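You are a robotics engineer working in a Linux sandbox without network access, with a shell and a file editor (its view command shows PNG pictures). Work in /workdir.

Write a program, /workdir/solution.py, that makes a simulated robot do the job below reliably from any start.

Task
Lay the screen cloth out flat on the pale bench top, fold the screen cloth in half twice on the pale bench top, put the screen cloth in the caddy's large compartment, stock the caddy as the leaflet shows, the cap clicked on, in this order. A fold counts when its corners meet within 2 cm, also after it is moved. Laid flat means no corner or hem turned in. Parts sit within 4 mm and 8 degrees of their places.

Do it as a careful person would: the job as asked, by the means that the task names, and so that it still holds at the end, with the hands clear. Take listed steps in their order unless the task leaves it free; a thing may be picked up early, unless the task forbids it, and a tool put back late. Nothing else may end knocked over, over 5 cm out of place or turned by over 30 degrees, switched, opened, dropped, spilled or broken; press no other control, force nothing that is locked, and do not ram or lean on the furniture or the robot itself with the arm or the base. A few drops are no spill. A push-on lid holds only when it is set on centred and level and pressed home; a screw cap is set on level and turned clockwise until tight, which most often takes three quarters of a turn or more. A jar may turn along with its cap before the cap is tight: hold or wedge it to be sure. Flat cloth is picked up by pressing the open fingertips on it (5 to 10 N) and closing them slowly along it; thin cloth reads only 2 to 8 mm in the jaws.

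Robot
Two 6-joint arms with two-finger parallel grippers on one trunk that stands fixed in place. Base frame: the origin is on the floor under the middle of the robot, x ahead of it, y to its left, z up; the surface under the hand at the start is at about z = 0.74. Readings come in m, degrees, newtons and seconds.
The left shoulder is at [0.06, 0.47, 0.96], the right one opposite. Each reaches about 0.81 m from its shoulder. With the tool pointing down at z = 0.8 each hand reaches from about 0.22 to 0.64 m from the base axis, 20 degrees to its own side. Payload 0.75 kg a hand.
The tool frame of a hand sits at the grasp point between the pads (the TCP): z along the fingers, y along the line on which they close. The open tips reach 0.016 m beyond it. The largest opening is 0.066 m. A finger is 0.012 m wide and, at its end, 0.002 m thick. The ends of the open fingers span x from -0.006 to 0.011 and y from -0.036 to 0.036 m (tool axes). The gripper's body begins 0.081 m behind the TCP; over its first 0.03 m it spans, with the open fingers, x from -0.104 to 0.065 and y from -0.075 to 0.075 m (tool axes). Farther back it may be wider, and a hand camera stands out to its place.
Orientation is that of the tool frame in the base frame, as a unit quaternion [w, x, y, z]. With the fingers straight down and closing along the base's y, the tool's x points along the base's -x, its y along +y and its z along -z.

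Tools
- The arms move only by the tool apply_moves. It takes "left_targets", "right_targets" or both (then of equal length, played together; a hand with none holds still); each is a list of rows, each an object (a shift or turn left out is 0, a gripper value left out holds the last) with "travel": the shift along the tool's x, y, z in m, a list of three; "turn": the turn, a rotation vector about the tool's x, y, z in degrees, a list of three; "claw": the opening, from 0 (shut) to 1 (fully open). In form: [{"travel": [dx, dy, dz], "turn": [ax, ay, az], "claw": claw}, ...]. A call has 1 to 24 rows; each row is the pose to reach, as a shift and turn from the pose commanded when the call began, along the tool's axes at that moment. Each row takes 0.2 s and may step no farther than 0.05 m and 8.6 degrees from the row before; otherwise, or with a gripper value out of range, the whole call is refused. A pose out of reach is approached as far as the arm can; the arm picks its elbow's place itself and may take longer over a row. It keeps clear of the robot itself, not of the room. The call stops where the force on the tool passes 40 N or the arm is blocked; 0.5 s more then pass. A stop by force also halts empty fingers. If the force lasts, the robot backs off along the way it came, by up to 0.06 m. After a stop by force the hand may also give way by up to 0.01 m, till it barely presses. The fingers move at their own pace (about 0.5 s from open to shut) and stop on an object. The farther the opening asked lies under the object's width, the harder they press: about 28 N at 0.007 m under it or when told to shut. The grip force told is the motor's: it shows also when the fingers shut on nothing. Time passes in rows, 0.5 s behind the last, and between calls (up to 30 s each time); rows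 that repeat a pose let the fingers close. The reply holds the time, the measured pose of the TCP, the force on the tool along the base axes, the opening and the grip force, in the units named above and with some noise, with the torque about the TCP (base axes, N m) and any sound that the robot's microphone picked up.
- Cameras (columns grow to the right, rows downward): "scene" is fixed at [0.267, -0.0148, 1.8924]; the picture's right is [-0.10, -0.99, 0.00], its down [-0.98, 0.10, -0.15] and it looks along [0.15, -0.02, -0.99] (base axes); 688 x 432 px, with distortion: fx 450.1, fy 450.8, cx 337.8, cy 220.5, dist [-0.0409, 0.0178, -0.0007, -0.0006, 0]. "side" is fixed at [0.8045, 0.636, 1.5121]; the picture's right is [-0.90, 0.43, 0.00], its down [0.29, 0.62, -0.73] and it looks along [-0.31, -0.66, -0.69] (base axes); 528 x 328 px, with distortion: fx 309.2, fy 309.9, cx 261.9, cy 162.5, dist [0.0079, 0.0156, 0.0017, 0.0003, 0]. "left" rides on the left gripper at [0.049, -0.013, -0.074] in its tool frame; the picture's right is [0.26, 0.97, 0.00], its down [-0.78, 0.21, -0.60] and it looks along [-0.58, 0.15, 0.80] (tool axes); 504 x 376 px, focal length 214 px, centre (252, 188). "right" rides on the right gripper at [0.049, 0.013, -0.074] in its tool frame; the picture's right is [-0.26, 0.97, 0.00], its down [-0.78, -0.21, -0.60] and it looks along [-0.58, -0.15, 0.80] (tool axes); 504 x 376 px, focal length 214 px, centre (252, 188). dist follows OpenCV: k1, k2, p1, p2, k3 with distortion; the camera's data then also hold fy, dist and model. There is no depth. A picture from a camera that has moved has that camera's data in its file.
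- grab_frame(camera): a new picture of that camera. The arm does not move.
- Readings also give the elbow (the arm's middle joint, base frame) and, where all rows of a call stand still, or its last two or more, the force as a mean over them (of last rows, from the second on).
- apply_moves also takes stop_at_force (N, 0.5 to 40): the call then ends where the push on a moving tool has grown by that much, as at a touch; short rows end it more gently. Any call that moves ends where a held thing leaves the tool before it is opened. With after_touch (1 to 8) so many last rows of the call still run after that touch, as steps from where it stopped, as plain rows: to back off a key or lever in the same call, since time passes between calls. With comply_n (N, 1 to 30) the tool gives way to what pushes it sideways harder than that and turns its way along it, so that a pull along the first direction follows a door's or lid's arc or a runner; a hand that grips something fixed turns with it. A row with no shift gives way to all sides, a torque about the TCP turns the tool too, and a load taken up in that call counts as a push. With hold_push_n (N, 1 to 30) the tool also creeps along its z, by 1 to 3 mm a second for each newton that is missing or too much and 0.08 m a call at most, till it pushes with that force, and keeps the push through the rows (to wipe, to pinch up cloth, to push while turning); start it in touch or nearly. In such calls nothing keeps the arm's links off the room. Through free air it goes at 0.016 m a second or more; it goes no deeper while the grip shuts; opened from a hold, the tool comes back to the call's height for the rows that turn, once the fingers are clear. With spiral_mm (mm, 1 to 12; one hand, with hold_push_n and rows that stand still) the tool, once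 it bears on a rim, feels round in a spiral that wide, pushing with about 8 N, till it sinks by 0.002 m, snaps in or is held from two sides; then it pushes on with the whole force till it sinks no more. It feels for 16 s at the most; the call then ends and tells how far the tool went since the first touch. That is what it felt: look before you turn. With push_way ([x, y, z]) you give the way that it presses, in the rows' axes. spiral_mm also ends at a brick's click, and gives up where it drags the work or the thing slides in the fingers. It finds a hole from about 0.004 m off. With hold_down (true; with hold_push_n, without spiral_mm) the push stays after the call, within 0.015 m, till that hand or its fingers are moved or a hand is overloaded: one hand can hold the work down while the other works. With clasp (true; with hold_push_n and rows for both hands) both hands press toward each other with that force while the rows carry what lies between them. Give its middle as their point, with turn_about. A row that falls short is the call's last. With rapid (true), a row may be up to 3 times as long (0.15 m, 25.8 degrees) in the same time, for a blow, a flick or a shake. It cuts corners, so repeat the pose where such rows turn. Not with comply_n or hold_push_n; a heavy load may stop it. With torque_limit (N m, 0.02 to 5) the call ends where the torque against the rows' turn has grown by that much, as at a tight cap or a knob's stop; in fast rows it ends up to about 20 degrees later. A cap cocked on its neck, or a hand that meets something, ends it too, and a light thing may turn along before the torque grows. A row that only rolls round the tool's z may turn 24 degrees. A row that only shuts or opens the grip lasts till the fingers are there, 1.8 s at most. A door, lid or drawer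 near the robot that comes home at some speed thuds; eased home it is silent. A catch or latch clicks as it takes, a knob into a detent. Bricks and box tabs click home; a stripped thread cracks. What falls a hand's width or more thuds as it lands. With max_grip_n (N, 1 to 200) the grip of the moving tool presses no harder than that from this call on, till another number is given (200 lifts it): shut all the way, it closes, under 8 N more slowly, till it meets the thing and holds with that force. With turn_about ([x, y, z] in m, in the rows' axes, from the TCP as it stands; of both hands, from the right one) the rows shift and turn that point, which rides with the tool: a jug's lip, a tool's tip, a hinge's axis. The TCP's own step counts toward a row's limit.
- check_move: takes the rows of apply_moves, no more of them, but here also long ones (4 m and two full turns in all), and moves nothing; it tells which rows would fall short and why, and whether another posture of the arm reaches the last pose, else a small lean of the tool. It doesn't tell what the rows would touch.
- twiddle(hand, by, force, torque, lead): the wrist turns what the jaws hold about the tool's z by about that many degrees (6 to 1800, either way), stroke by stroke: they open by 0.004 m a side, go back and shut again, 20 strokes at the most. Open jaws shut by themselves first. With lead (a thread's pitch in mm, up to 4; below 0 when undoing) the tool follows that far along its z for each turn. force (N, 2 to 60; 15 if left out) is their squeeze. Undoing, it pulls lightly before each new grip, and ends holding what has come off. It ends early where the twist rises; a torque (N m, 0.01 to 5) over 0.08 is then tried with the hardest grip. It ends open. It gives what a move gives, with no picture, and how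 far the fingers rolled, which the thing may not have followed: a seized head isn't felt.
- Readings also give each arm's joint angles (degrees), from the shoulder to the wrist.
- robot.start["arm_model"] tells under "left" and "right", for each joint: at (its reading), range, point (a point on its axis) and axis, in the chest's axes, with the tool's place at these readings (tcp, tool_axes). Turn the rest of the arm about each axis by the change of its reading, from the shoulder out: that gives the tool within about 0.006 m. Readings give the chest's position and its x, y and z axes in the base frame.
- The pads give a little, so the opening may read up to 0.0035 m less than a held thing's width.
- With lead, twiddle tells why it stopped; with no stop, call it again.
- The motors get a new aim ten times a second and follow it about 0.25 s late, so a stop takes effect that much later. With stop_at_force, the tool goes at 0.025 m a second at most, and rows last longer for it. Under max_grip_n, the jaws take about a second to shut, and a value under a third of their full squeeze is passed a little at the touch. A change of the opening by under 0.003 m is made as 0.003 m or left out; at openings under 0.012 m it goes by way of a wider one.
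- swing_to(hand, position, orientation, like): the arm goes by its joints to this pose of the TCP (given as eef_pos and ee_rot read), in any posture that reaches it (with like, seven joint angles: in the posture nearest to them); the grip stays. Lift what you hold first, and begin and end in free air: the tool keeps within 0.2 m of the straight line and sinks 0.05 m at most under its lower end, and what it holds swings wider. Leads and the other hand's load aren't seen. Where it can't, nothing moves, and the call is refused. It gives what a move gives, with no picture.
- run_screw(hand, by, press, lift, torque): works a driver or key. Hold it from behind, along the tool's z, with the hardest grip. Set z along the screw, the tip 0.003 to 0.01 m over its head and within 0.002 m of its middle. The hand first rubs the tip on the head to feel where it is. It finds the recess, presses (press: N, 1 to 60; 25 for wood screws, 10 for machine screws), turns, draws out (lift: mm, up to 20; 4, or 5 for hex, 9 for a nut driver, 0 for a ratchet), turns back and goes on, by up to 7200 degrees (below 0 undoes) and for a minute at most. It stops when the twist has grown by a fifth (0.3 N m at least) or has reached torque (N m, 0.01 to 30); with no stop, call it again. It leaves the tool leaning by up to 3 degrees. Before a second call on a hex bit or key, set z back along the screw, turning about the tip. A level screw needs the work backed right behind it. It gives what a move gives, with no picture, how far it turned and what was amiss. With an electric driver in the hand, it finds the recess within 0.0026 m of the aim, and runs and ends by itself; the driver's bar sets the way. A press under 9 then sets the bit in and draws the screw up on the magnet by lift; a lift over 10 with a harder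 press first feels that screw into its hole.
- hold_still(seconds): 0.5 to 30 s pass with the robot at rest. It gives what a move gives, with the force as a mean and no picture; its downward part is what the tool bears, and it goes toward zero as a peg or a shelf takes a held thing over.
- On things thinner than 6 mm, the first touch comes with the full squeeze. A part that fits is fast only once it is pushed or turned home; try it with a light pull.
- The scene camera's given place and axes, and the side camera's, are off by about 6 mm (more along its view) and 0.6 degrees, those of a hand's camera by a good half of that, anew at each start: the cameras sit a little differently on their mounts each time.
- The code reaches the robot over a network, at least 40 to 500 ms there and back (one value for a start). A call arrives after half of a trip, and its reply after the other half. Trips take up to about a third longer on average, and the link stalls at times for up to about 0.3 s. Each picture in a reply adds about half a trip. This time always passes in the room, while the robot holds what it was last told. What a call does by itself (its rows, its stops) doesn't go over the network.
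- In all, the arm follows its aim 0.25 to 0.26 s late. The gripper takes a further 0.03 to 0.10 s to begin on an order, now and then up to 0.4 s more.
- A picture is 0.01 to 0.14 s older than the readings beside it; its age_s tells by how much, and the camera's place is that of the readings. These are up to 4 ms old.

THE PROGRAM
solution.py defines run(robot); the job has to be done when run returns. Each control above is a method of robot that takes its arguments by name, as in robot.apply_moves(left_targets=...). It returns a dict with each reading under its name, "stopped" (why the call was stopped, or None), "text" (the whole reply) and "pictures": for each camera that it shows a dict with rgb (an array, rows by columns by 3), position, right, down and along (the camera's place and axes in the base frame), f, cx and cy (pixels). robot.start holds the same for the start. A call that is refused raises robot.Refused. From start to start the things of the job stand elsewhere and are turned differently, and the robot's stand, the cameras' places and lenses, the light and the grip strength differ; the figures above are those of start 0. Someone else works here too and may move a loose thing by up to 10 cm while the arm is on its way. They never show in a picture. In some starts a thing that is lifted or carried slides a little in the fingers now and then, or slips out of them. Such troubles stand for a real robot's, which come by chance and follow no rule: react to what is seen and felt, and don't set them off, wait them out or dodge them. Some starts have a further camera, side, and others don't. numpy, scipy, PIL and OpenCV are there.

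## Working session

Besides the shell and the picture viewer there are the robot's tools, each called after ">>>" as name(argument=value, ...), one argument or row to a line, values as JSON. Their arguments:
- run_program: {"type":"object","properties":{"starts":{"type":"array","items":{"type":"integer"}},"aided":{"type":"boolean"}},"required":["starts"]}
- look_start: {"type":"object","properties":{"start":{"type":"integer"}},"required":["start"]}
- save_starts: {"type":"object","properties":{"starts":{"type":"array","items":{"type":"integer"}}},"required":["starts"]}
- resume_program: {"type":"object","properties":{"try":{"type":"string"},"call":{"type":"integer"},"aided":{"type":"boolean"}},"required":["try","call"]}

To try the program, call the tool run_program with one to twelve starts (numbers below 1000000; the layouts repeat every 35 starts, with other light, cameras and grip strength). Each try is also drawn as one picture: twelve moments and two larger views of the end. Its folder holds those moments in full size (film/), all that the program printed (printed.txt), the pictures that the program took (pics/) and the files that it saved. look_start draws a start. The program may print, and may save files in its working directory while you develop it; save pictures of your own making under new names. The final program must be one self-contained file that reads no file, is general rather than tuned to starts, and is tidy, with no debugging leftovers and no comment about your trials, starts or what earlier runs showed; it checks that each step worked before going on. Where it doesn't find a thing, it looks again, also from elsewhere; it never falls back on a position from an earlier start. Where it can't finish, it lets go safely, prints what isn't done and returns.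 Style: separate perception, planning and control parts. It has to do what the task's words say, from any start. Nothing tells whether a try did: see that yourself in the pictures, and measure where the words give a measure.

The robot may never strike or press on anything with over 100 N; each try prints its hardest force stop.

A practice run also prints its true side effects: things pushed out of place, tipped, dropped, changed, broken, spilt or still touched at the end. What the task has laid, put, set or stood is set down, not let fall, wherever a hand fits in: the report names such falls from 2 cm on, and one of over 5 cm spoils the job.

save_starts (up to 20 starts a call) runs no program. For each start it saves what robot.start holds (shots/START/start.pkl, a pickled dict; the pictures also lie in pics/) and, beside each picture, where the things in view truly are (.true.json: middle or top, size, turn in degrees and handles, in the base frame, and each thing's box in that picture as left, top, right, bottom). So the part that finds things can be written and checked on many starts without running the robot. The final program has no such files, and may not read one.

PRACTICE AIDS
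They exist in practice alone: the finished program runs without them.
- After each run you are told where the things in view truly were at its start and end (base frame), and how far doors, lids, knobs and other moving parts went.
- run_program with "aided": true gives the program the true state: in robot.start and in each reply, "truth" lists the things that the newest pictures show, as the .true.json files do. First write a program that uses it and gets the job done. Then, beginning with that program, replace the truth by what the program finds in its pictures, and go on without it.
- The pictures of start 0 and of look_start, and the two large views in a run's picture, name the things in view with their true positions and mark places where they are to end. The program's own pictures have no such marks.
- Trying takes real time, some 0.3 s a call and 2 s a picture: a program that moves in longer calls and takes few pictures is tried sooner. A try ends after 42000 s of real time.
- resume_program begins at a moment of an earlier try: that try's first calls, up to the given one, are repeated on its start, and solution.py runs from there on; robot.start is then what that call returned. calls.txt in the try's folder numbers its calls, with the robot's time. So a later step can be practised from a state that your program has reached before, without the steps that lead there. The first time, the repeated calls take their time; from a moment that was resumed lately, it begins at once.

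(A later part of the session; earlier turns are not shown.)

View /workdir/view/a.png

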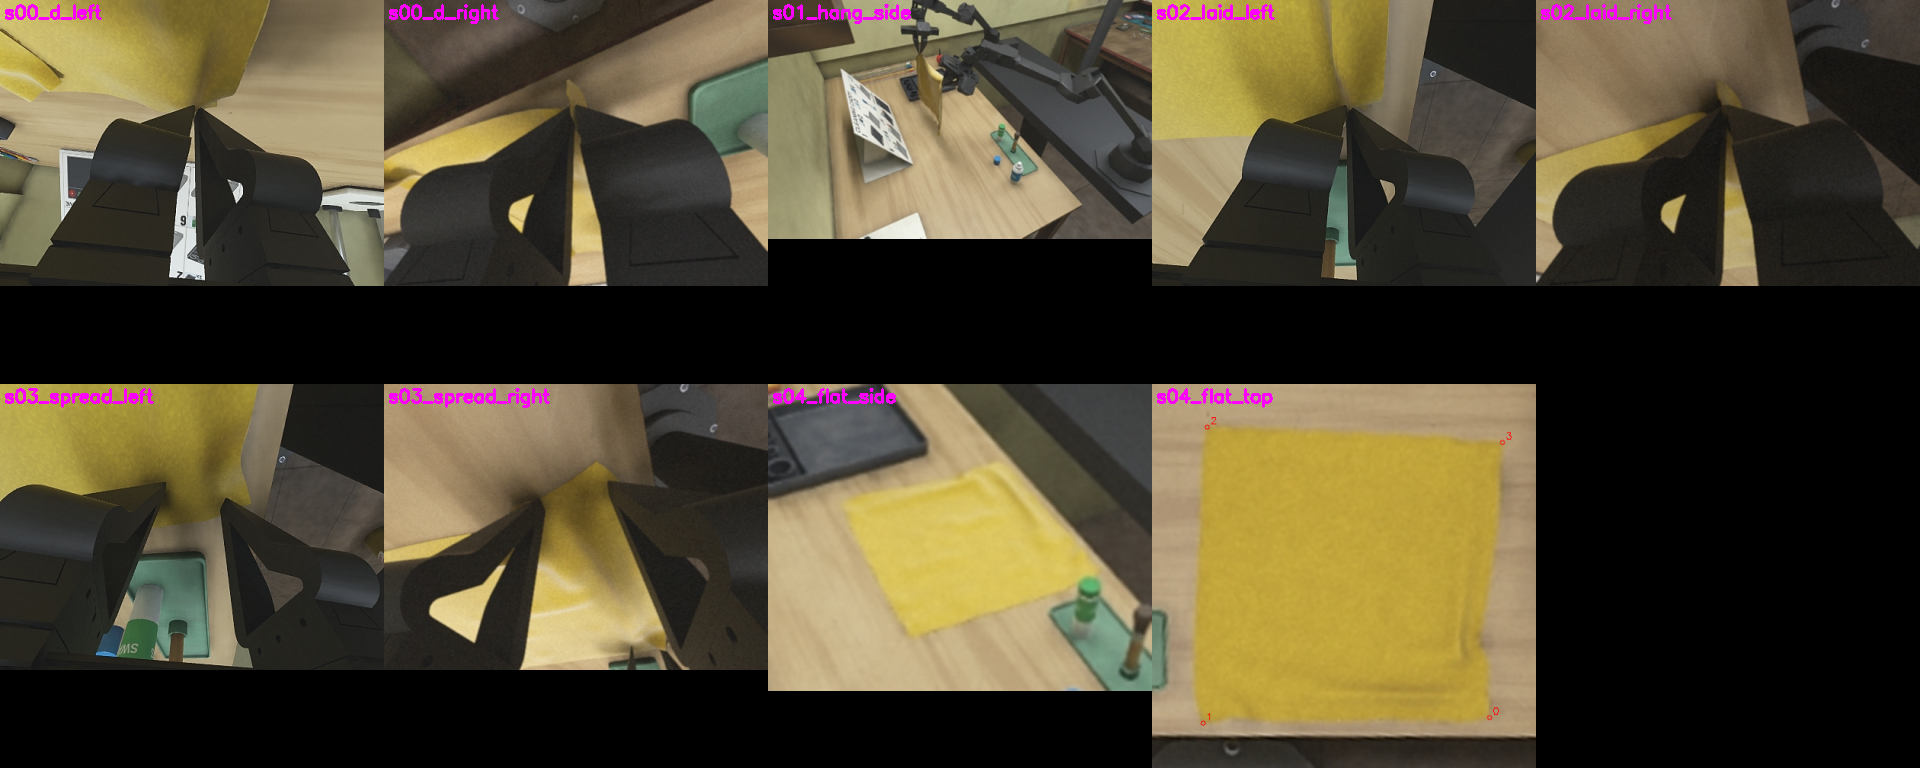

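```bash
cd /workdir/dev; cat >> x.py <<'E'
def corners(rig): return np.array(thing(rig,'screen cloth')['own_corners'])
def fold_keys(a,b,height=0.11,n=8,end=0.752):
    """a,b: bar keys"""
    out=[]
    for t in np.linspace(0,1,n+1):
        k=a+(b-a)*(1-np.cos(np.pi*t))/2*0.5+(b-a)*t*0.5; k[2]=0.765+(end-0.765)*t+height*np.sin(np.pi*t); out.append(k)
    return out
def fold1(rig,src,dst,tag,over=0.0,inset=0.024,along=0.013,perp=False):
    """src,dst: (left corner,right corner)"""
    S=solids0(); u=unit(src[1]-src[0]); n=unit(dst.mean(0)-src.mean(0)); v=unit(dst[1]-dst[0])
    spots=[Spot(src[0]+along*u+inset*n,heading(u)+90*perp,40),Spot(src[1]-along*u+inset*n,heading(u)+90*perp,40)]
    for grips in pinch_pairs(rig.errors,spots,S):
        k,tw=bar_between(grips); e=np.r_[dst.mean(0)+(over-inset)*n,0.75,heading(v),k[4]]
        p=bar_paths(rig.errors,filled_in(fold_keys(k,e)),tw)
        if paths_clear(p,S): break
    else: print('no plan'); return
    print({s:(g.yaw,g.cost) for s,g in grips.items()})
    if not do_pinch(rig,grips,lift=0.025): return
    rig.play({s:q[:len(q)//2] for s,q in p.items()}); snap(rig,tag+'mid',['side'])
    rig.play({s:q[len(q)//2:] for s,q in p.items()}); say(rig,'over','left'); snap(rig,tag+'over',SIDES)
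    checkpoint(rig,tag+'over')
    rig.grip({s:0.04 for s in SIDES},rows=1); say(rig,'open','left'); snap(rig,tag+'open',SIDES); home(rig); zoom(rig,tag); checkpoint(rig,tag)
E
cat > e8.py <<'E'
def run(robot):
    rig=begin(robot,'014_start0/flat.pkl')
    C=np.array([[0.264,-0.264],[0.258,0.02],[0.552,0.016],[0.537,-0.277]])
    fold1(rig,C[[1,0]],C[[2,3]],'f1',over=-0.012)
E
python3 build.py dbg.py x.py e8.py; python3 dry.py
```

```text
{'left': (np.float64(-88.7897058310788), np.float64(0.014882248147875936)), 'right': (np.float64(81.2102941689212), np.float64(0.14612208431717377))}
first call apply_moves
```

>>> resume_program(
  try="014_start0",
  call=150,
  aided=true,
)

```text
start 0: the program ran to its end; ended at 346 s after 20 calls; force stops 0; side effects: none; picture: runs/015_start0/film.png
truly, at the start (base frame, m): screen cloth middle [0.488, 0.124, 0.759], its own corners [[0.597, 0.109, 0.745], [0.553, 0.144, 0.741], [0.482, 0.215, 0.745], [0.432, -0.009, 0.767]], 31% lying open; pale bench top top [0.645, -0.14, 0.74], turned 90.0 degrees; caddy's large compartment top [0.464, -0.435, 0.744], turned -90.0 degrees; screen cleaner middle [0.41, 0.305, 0.799], turned 159.0 degrees; dusting brush middle [0.33, 0.185, 0.8], turned -90.0 degrees; swab tube middle [0.348, 0.106, 0.789], turned -46.0 degrees; air bulb middle [0.304, -0.095, 0.801], turned -39.0 degrees; pump cap middle [0.425, 0.205, 0.755], turned 130.0 degrees; supplies tray middle [0.33, 0.18, 0.749], turned -90.0 degrees
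truly, at the end (base frame, m): screen cloth middle [0.475, -0.119, 0.743], its own corners [[0.497, -0.262, 0.76], [0.49, 0.005, 0.749], [0.534, 0.026, 0.742], [0.535, -0.266, 0.741]], 47% lying open; pale bench top top [0.645, -0.14, 0.74], turned 90.0 degrees; caddy's large compartment top [0.464, -0.435, 0.744], turned -90.0 degrees; screen cleaner middle [0.41, 0.305, 0.799], turned 159.0 degrees; dusting brush middle [0.33, 0.185, 0.8], turned -90.0 degrees; swab tube middle [0.348, 0.106, 0.789], turned -46.0 degrees; air bulb middle [0.344, -0.62, 0.801], turned -124.0 degrees; pump cap middle [0.425, 0.205, 0.755], turned 130.0 degrees; supplies tray middle [0.33, 0.18, 0.749], turned -90.0 degrees
{'left': (np.float64(-88.7897058310788), np.float64(0.014882248147875936)), 'right': (np.float64(81.2102941689212), np.float64(0.14612208431717377))}
shut t 321.1 real 96 tip [0.2844 0.0046 0.7404] err [ 2.1668 -1.6541  4.3665] w 0.0029 F [-0.3  0.2 11.6]   [[0.283, -0.265, 0.74], [0.266, 0.014, 0.745], [0.536, 0.027, 0.741], [0.536, -0.267, 0.741]] 0.9
shut t 321.1 real 96 tip [ 0.289  -0.2517  0.7378] err [ 1.2245 -0.0064  1.8444] w 0.0035 F [-0.4 -0.9 12. ]   [[0.283, -0.265, 0.74], [0.266, 0.014, 0.745], [0.536, 0.027, 0.741], [0.536, -0.267, 0.741]] 0.9
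WIDTH {'left': 0.0026, 'right': 0.0029}
over t 328.2 real 114 tip [ 0.5206 -0.0051  0.774 ] err [ 5.44   -4.5337 22.0015] w 0.0026 F [ 2.1 -1.5  0.4]   [[0.496, -0.265, 0.752], [0.504, -0.008, 0.761], [0.534, 0.026, 0.742], [0.535, -0.266, 0.741]] 0.46
CHECKPOINT f1over call 160 t 330.8
open t 332.1 real 122 tip [ 0.5213 -0.0047  0.773 ] err [ 6.1918 -4.1892 20.9882] w 0.0403 F [ 1.04 -1.16  1.8 ]   [[0.496, -0.262, 0.759], [0.49, 0.005, 0.749], [0.534, 0.026, 0.742], [0.535, -0.266, 0.741]] 0.47
area 0.038181033992637836 {'name': 'screen cloth', 'centre': [0.475, -0.119, 0.743], 'corners': [[0.411, 0.029, 0.754], [0.404, -0.266, 0.741], [0.535, -0.266, 0.741], [0.534, 0.026, 0.742]], 'top_z': 0.767, 'own_corners': [[0.497, -0.262, 0.76], [0.49, 0.005, 0.749], [0.534, 0.026, 0.742], [0.535, -0.266, 0.741]], 'lies_open': 0.47}
CHECKPOINT f1 call 170 t 345.9
```

```bash
cd /workdir/dev; python3 show.py last 's0*' 4 440
```

```text
(no output)
```

View /workdir/view/a.png

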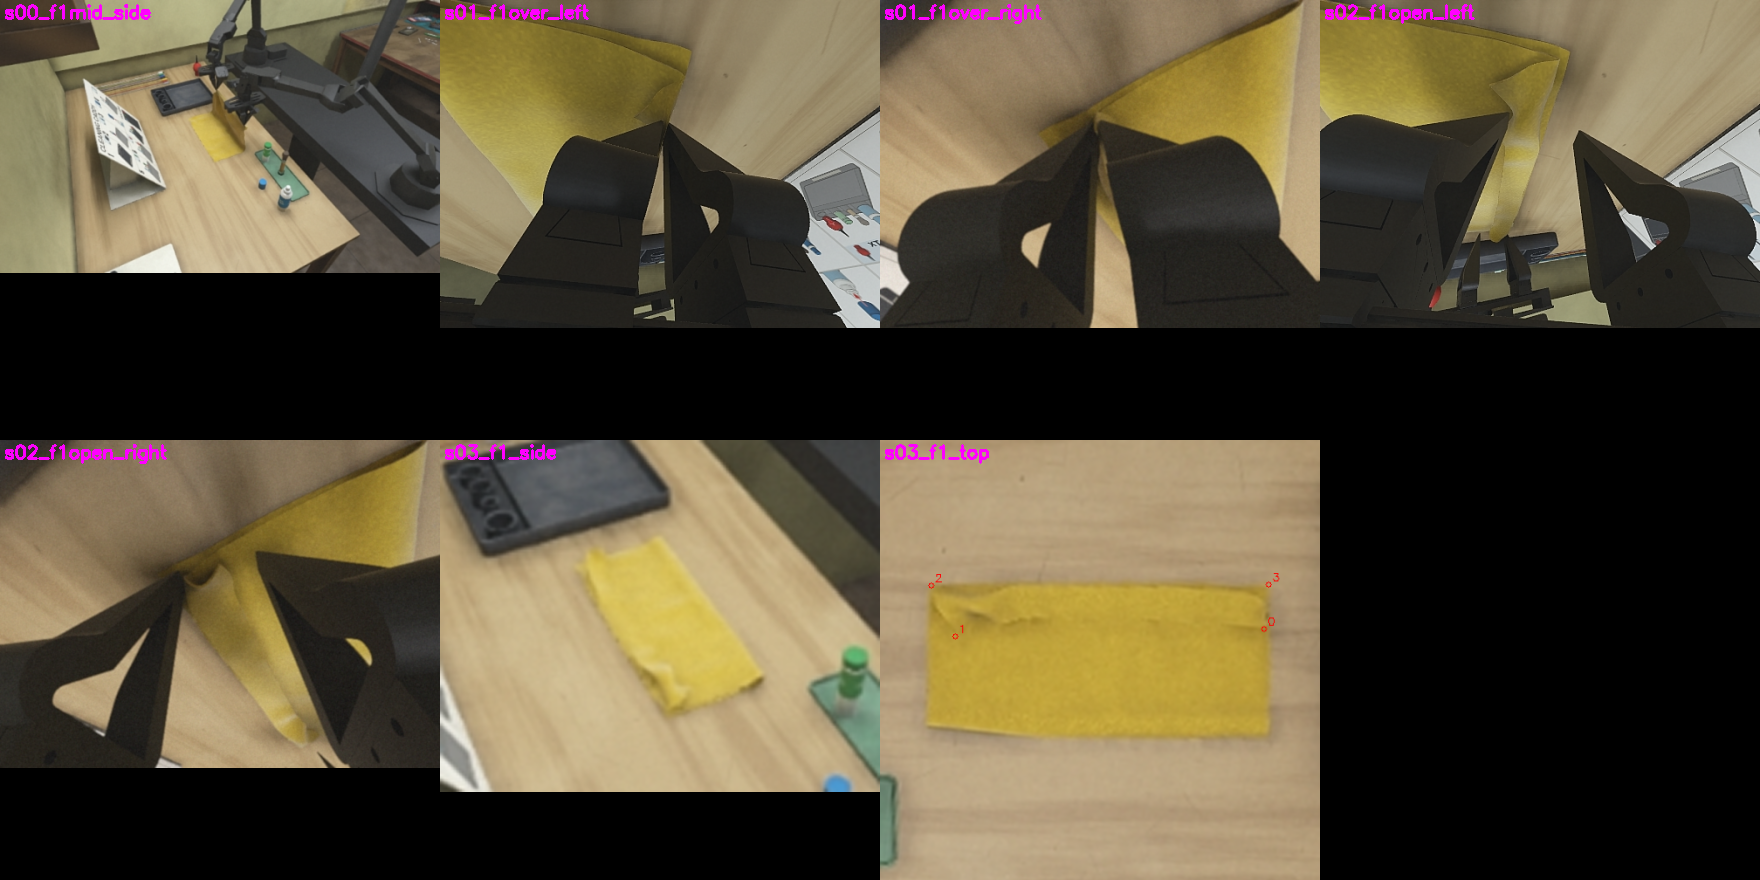

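```bash
cd /workdir/dev; python3 - <<'E'
s=open('dbg.py').read()
s=s.replace("""            return f(**kw)
""","""            r=f(**kw); L=r['text'].split('\\n'); i=[j for j,l in enumerate(L) if l.startswith('chest axes')]
            note=[l for l in L[i[0]+1:] if not l.startswith('stops so far')] if i else []
            if note: print('NOTE call',s.n,k,' | '.join(note)[:400])
            return r
""")
open('dbg.py','w').write(s)
s=open('x.py').read()
a=s.index('def fold1')
s=s[:a]+'''def fold1(rig,si,di,tag,over=0.0,inset=0.024,along=0.013,perp=False,end=0.752,opening=0.035,out=0.0):
    C=corners(rig)[:,:2]; src,dst=C[si],C[di]
    S=solids0(); u=unit(src[1]-src[0]); n=unit(dst.mean(0)-src.mean(0))
    spots=[Spot(src[0]+along*u+inset*n,heading(u)+90*perp,40,opening),Spot(src[1]-along*u+inset*n,heading(u)+90*perp,40,opening)]
    def path(grips,dst):
        k,tw=bar_between(grips); e=np.r_[dst.mean(0)+(over-inset)*n,0.75,heading(dst[1]-dst[0]),k[4]+out]
        return bar_paths(rig.errors,filled_in(fold_keys(k,e,end=end)),tw)
    for grips in pinch_pairs(rig.errors,spots,S):
        if paths_clear(path(grips,dst),S): break
    else: print('no plan'); return
    print({s:(g.yaw,g.cost) for s,g in grips.items()})
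    if not do_pinch(rig,grips,lift=0.025,pics=tag+'up'): return
    p=path(grips,corners(rig)[di,:2])
    rig.play({s:q[:len(q)//2] for s,q in p.items()}); snap(rig,tag+'mid',['side','left'])
    rig.play({s:q[len(q)//2:] for s,q in p.items()}); say(rig,'over','left'); snap(rig,tag+'over',SIDES)
    checkpoint(rig,tag+'over')
    rig.grip({s:0.04 for s in SIDES},rows=1); say(rig,'open','left'); home(rig); zoom(rig,tag); checkpoint(rig,tag)
'''
open('x.py','w').write(s)
E
cat > e8.py <<'E'
def run(robot):
    rig=begin(robot,'014_start0/flat.pkl')
    fold1(rig,[1,0],[2,3],'f1',over=0.004,inset=0.007,along=0.023,perp=True)
E
python3 build.py dbg.py x.py e8.py
```

```text
(no output)
```

>>> resume_program(
  try="014_start0",
  call=150,
  aided=true,
)

```text
start 0: the program ran to its end; ended at 347 s after 20 calls; force stops 0; side effects: none; picture: runs/016_start0/film.png
truly, at the start (base frame, m): screen cloth middle [0.488, 0.124, 0.759], its own corners [[0.597, 0.109, 0.745], [0.553, 0.144, 0.741], [0.482, 0.215, 0.745], [0.432, -0.009, 0.767]], 31% lying open; pale bench top top [0.645, -0.14, 0.74], turned 90.0 degrees; caddy's large compartment top [0.464, -0.435, 0.744], turned -90.0 degrees; screen cleaner middle [0.41, 0.305, 0.799], turned 159.0 degrees; dusting brush middle [0.33, 0.185, 0.8], turned -90.0 degrees; swab tube middle [0.348, 0.106, 0.789], turned -46.0 degrees; air bulb middle [0.304, -0.095, 0.801], turned -39.0 degrees; pump cap middle [0.425, 0.205, 0.755], turned 130.0 degrees; supplies tray middle [0.33, 0.18, 0.749], turned -90.0 degrees
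truly, at the end (base frame, m): screen cloth middle [0.498, -0.123, 0.743], its own corners [[0.536, -0.258, 0.75], [0.532, -0.007, 0.753], [0.548, 0.019, 0.741], [0.538, -0.274, 0.741]], 48% lying open; pale bench top top [0.645, -0.14, 0.74], turned 90.0 degrees; caddy's large compartment top [0.464, -0.435, 0.744], turned -90.0 degrees; screen cleaner middle [0.41, 0.305, 0.799], turned 159.0 degrees; dusting brush middle [0.33, 0.185, 0.8], turned -90.0 degrees; swab tube middle [0.348, 0.106, 0.789], turned -46.0 degrees; air bulb middle [0.344, -0.62, 0.801], turned -124.0 degrees; pump cap middle [0.425, 0.205, 0.755], turned 130.0 degrees; supplies tray middle [0.33, 0.18, 0.749], turned -90.0 degrees
{'left': (np.float64(1.210294168921223), np.float64(0.1147111055492658)), 'right': (np.float64(1.2102941689212159), np.float64(0.05329575790279048))}
shut t 322.9 real 16 tip [ 0.2608 -0.0103  0.7401] err [-4.7124 -7.112   4.1502] w 0.0026 F [-0.5 -3.5  3.9]   [[0.258, -0.242, 0.741], [0.254, 0.002, 0.741], [0.549, 0.018, 0.741], [0.538, -0.276, 0.741]] 0.95
shut t 322.9 real 16 tip [ 0.2675 -0.236   0.7379] err [-3.0513  5.2263  1.8606] w 0.0032 F [-2.1  3.3  8.6]   [[0.258, -0.242, 0.741], [0.254, 0.002, 0.741], [0.549, 0.018, 0.741], [0.538, -0.276, 0.741]] 0.95
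WIDTH {'left': 0.0026, 'right': 0.0032}
over t 332.2 real 44 tip [ 0.541  -0.0145  0.7611] err [-1.273  -6.1217  9.06  ] w 0.0026 F [ 0.4 -2.7  2.2]   [[0.524, -0.241, 0.752], [0.536, -0.013, 0.746], [0.549, 0.018, 0.741], [0.538, -0.274, 0.741]] 0.46
CHECKPOINT f1over call 163 t 334.9
open t 336.1 real 56 tip [ 0.5436 -0.0099  0.7554] err [ 1.3376 -1.469   3.3649] w 0.0394 F [ 2.32 -2.66  1.33]   [[0.537, -0.258, 0.751], [0.533, -0.006, 0.75], [0.548, 0.019, 0.741], [0.538, -0.274, 0.741]] 0.48
area 0.04034016916326877 {'name': 'screen cloth', 'centre': [0.498, -0.123, 0.743], 'corners': [[0.432, 0.026, 0.741], [0.422, -0.27, 0.741], [0.563, -0.265, 0.745], [0.554, 0.024, 0.747]], 'top_z': 0.769, 'own_corners': [[0.536, -0.258, 0.75], [0.532, -0.007, 0.753], [0.548, 0.019, 0.741], [0.538, -0.274, 0.741]], 'lies_open': 0.48}
CHECKPOINT f1 call 170 t 346.8
```

```bash
cd /workdir/dev; python3 show.py last 's0*' 4 440
```

```text
(no output)
```

View /workdir/view/a.png

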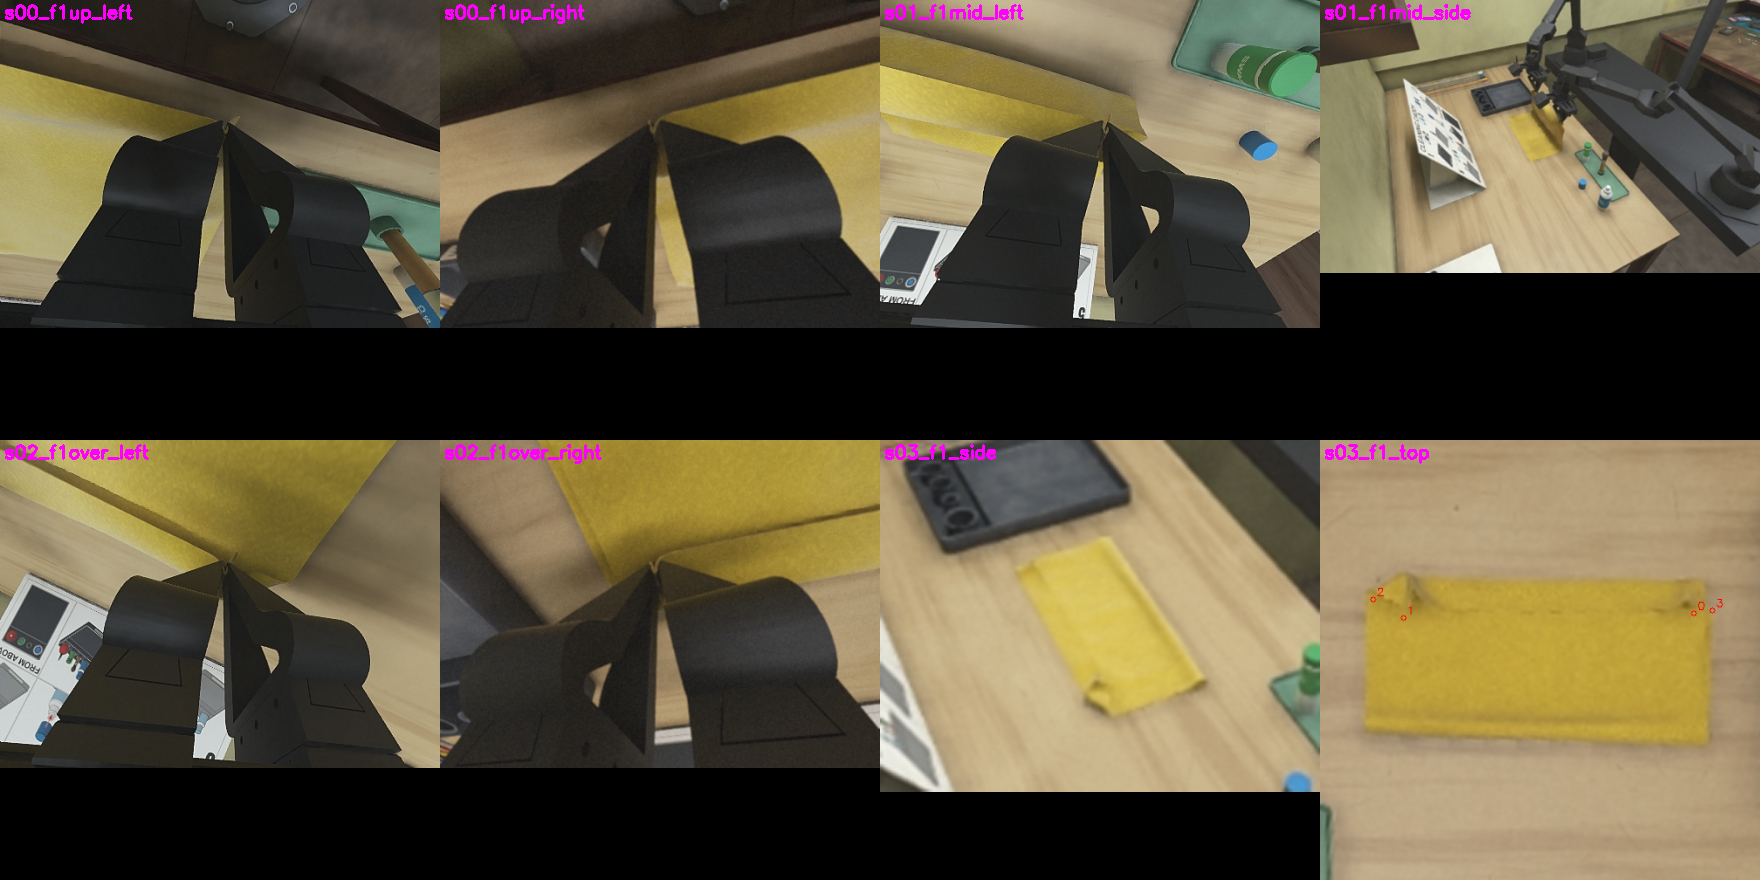

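```bash
cd /workdir/dev; cat >> x.py <<'E'
def report(rig,tag):
    C=corners(rig); print(tag,'corners',C.tolist(),'gaps',np.round(1000*length(C[:,None]-C[None])[np.triu_indices(4,1)]).tolist())
def leanx(pose,deg,way):
    """lean the fingers towards heading way about the tip"""
    return Pose.with_tip(pose.tip,rot_z(way)@rot_y(-deg)@rot_z(-way)@pose.axes)
E
cat > e9.py <<'E'
def run(robot):
    rig=begin(robot,'014_start0/flat.pkl'); S=solids0()
    C=corners(rig)[:,:2]; a,b=(C[1]+C[2])/2,(C[0]+C[3])/2; u=unit(b-a)
    spots=[Spot(a+0.014*u,heading(u),20,0.04),Spot(b-0.014*u,heading(u),20,0.04)]
    for grips in pinch_pairs(rig.errors,spots,S):
        k,tw=bar_between(grips); d=k[4]
        up=[(*k[:2],0.775,k[3],d),(*k[:2],0.88,k[3],d),(0.50,-0.13,0.91,-90,d)]
        down=[up[-1],(0.50,-0.13,0.89,-90,d),(0.42,-0.13,0.80,-90,d),(0.37,-0.13,0.765,-90,d),(0.34,-0.13,0.752,-90,d)]
        p1,p2=bar_paths(rig.errors,filled_in(up),tw),bar_paths(rig.errors,filled_in(down),tw)
        if paths_clear(p1,S) and paths_clear(p2,S): break
    else: print('no plan'); return
    print({s:(g.yaw,g.cost) for s,g in grips.items()})
    if not do_pinch(rig,grips): return
    report(rig,'pinched'); rig.play(p1); report(rig,'hang'); snap(rig,'hang',['side'])
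    rig.play(p2); say(rig,'laid','left'); report(rig,'laid'); snap(rig,'laid',SIDES)
    rig.grip({s:0.04 for s in SIDES},rows=1); home(rig); o=zoom(rig,'half'); report(rig,'half'); checkpoint(rig,'half')
    (cx,cy),(w,h),ang=cv2.minAreaRect((o.points*1000).astype(np.float32)); m=np.array([cx,cy])/1000; ridge=ang if w<h else ang+90; print(m,w,h,ridge)
    g=pinches(rig.errors['right'],Spot(m,ridge,0,0.04),S)[0]; print(g.yaw)
    if not do_pinch(rig,{'right':g},pics='p2'): return
    report(rig,'pinched')
    e=rig.errors['right']; yaw=g.yaw+90
    rig.play({'right':hand_path(e,filled_in([(*m,0.775,g.yaw),(*m,0.9,g.yaw)]))}); report(rig,'hang'); snap(rig,'hang',['side','right'])
    rig.play({'right':hand_path(e,filled_in([(*m,0.9,g.yaw),(m[0],m[1]+0.06,0.9,g.yaw),(m[0],m[1]-0.02,0.80,g.yaw),(m[0],m[1]-0.07,0.765,g.yaw),(m[0],m[1]-0.10,0.755,g.yaw)]))}); report(rig,'laid'); snap(rig,'laid',['right'])
    rig.grip({'right':0.04},rows=1); home(rig,['right']); o=zoom(rig,'quarter'); report(rig,'quarter'); checkpoint(rig,'quarter')
E
python3 build.py dbg.py x.py e9.py
```

```text
(no output)
```

>>> resume_program(
  try="014_start0",
  call=150,
  aided=true,
)

```text
start 0: the program ran to its end; ended at 376 s after 33 calls; force stops 0; side effects: none; picture: runs/017_start0/film.png
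truly, at the start (base frame, m): screen cloth middle [0.488, 0.124, 0.759], its own corners [[0.597, 0.109, 0.745], [0.553, 0.144, 0.741], [0.482, 0.215, 0.745], [0.432, -0.009, 0.767]], 31% lying open; pale bench top top [0.645, -0.14, 0.74], turned 90.0 degrees; caddy's large compartment top [0.464, -0.435, 0.744], turned -90.0 degrees; screen cleaner middle [0.41, 0.305, 0.799], turned 159.0 degrees; dusting brush middle [0.33, 0.185, 0.8], turned -90.0 degrees; swab tube middle [0.348, 0.106, 0.789], turned -46.0 degrees; air bulb middle [0.304, -0.095, 0.801], turned -39.0 degrees; pump cap middle [0.425, 0.205, 0.755], turned 130.0 degrees; supplies tray middle [0.33, 0.18, 0.749], turned -90.0 degrees
truly, at the end (base frame, m): screen cloth middle [0.404, -0.144, 0.754], its own corners [[0.345, -0.206, 0.743], [0.441, -0.015, 0.741], [0.47, -0.097, 0.741], [0.451, -0.129, 0.741]], 28% lying open; pale bench top top [0.645, -0.14, 0.74], turned 90.0 degrees; caddy's large compartment top [0.464, -0.435, 0.744], turned -90.0 degrees; screen cleaner middle [0.41, 0.305, 0.799], turned 159.0 degrees; dusting brush middle [0.33, 0.185, 0.8], turned -90.0 degrees; swab tube middle [0.348, 0.106, 0.789], turned -46.0 degrees; air bulb middle [0.344, -0.62, 0.801], turned -124.0 degrees; pump cap middle [0.425, 0.205, 0.755], turned 130.0 degrees; supplies tray middle [0.33, 0.18, 0.749], turned -90.0 degrees
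[0.277, -0.263, 0.741], [0.279, 0.025, 0.748], [0.53, 0.022, 0.741], [0.522, -0.271, 0.741]] gaps [288.0, 381.0, 245.0, 251.0, 383.0, 293.0]
hang corners [[0.501, -0.262, 0.778], [0.52, 0.018, 0.788], [0.538, 0.022, 0.795], [0.51, -0.263, 0.774]] gaps [281.0, 287.0, 10.0, 20.0, 282.0, 287.0]
laid t 330.3 real 39 tip [ 0.3404 -0.0013  0.7531] err [ 0.3565 -1.6163  1.0913] w 0.0022 F [ 5.3 -7.8 -3.7]   [[0.457, -0.272, 0.742], [0.463, 0.022, 0.741], [0.47, 0.021, 0.745], [0.469, -0.273, 0.741]] 0.49
laid corners [[0.457, -0.272, 0.742], [0.463, 0.022, 0.741], [0.47, 0.021, 0.745], [0.469, -0.273, 0.741]] gaps [294.0, 293.0, 12.0, 8.0, 295.0, 294.0]
area 0.042458003330416716 {'name': 'screen cloth', 'centre': [0.399, -0.124, 0.743], 'corners': [[0.327, 0.022, 0.755], [0.328, -0.27, 0.755], [0.469, -0.273, 0.741], [0.471, 0.021, 0.745]], 'top_z': 0.756, 'own_corners': [[0.457, -0.272, 0.742], [0.463, 0.022, 0.741], [0.471, 0.021, 0.745], [0.469, -0.273, 0.741]], 'lies_open': 0.5}
half corners [[0.457, -0.272, 0.742], [0.463, 0.022, 0.741], [0.471, 0.021, 0.745], [0.469, -0.273, 0.741]] gaps [294.0, 293.0, 12.0, 9.0, 295.0, 294.0]
CHECKPOINT half call 166 t 342.6
[ 0.4006 -0.1244] 295.1527099609375 149.05113220214844 179.56915283203125
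-0.4308471679687571
shut t 353.9 real 64 tip [ 0.4032 -0.1232  0.7404] err [2.5556 1.1452 4.3481] w 0.0048 F [-0.5  0.7 11.4]   [[0.457, -0.267, 0.743], [0.461, 0.019, 0.741], [0.478, 0.002, 0.745], [0.469, -0.258, 0.741]] 0.47
WIDTH {'right': 0.0019}
pinched corners [[0.458, -0.268, 0.743], [0.461, 0.019, 0.741], [0.481, -0.01, 0.744], [0.475, -0.251, 0.741]] gaps [287.0, 259.0, 24.0, 35.0, 270.0, 241.0]
hang corners [[0.391, -0.24, 0.744], [0.454, 0.009, 0.741], [0.469, -0.12, 0.766], [0.465, -0.128, 0.765]] gaps [257.0, 145.0, 136.0, 132.0, 140.0, 9.0]
laid corners [[0.345, -0.206, 0.743], [0.441, -0.017, 0.741], [0.468, -0.098, 0.741], [0.45, -0.13, 0.741]] gaps [212.0, 164.0, 130.0, 85.0, 113.0, 37.0]
area 0.02241493172974174 {'name': 'screen cloth', 'centre': [0.404, -0.144, 0.754], 'corners': [[0.308, -0.117, 0.751], [0.38, -0.229, 0.753], [0.466, -0.242, 0.743], [0.441, -0.015, 0.741]], 'top_z': 0.789, 'own_corners': [[0.345, -0.206, 0.743], [0.441, -0.015, 0.741], [0.47, -0.097, 0.741], [0.451, -0.129, 0.741]], 'lies_open': 0.28}
quarter corners [[0.345, -0.206, 0.743], [0.441, -0.015, 0.741], [0.47, -0.097, 0.741], [0.451, -0.129, 0.741]] gaps [214.0, 166.0, 131.0, 87.0, 114.0, 37.0]
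CHECKPOINT quarter call 183 t 375.4
```

```bash
cd /workdir/dev; grep -h gaps ../runs/017*/printed.txt | head -5; python3 show.py last 's0*' 4 440
```

```text
pinched corners [[0.277, -0.263, 0.741], [0.279, 0.025, 0.748], [0.53, 0.022, 0.741], [0.522, -0.271, 0.741]] gaps [288.0, 381.0, 245.0, 251.0, 383.0, 293.0]
hang corners [[0.501, -0.262, 0.778], [0.52, 0.018, 0.788], [0.538, 0.022, 0.795], [0.51, -0.263, 0.774]] gaps [281.0, 287.0, 10.0, 20.0, 282.0, 287.0]
laid corners [[0.457, -0.272, 0.742], [0.463, 0.022, 0.741], [0.47, 0.021, 0.745], [0.469, -0.273, 0.741]] gaps [294.0, 293.0, 12.0, 8.0, 295.0, 294.0]
half corners [[0.457, -0.272, 0.742], [0.463, 0.022, 0.741], [0.471, 0.021, 0.745], [0.469, -0.273, 0.741]] gaps [294.0, 293.0, 12.0, 9.0, 295.0, 294.0]
pinched corners [[0.458, -0.268, 0.743], [0.461, 0.019, 0.741], [0.481, -0.01, 0.744], [0.475, -0.251, 0.741]] gaps [287.0, 259.0, 24.0, 35.0, 270.0, 241.0]
```

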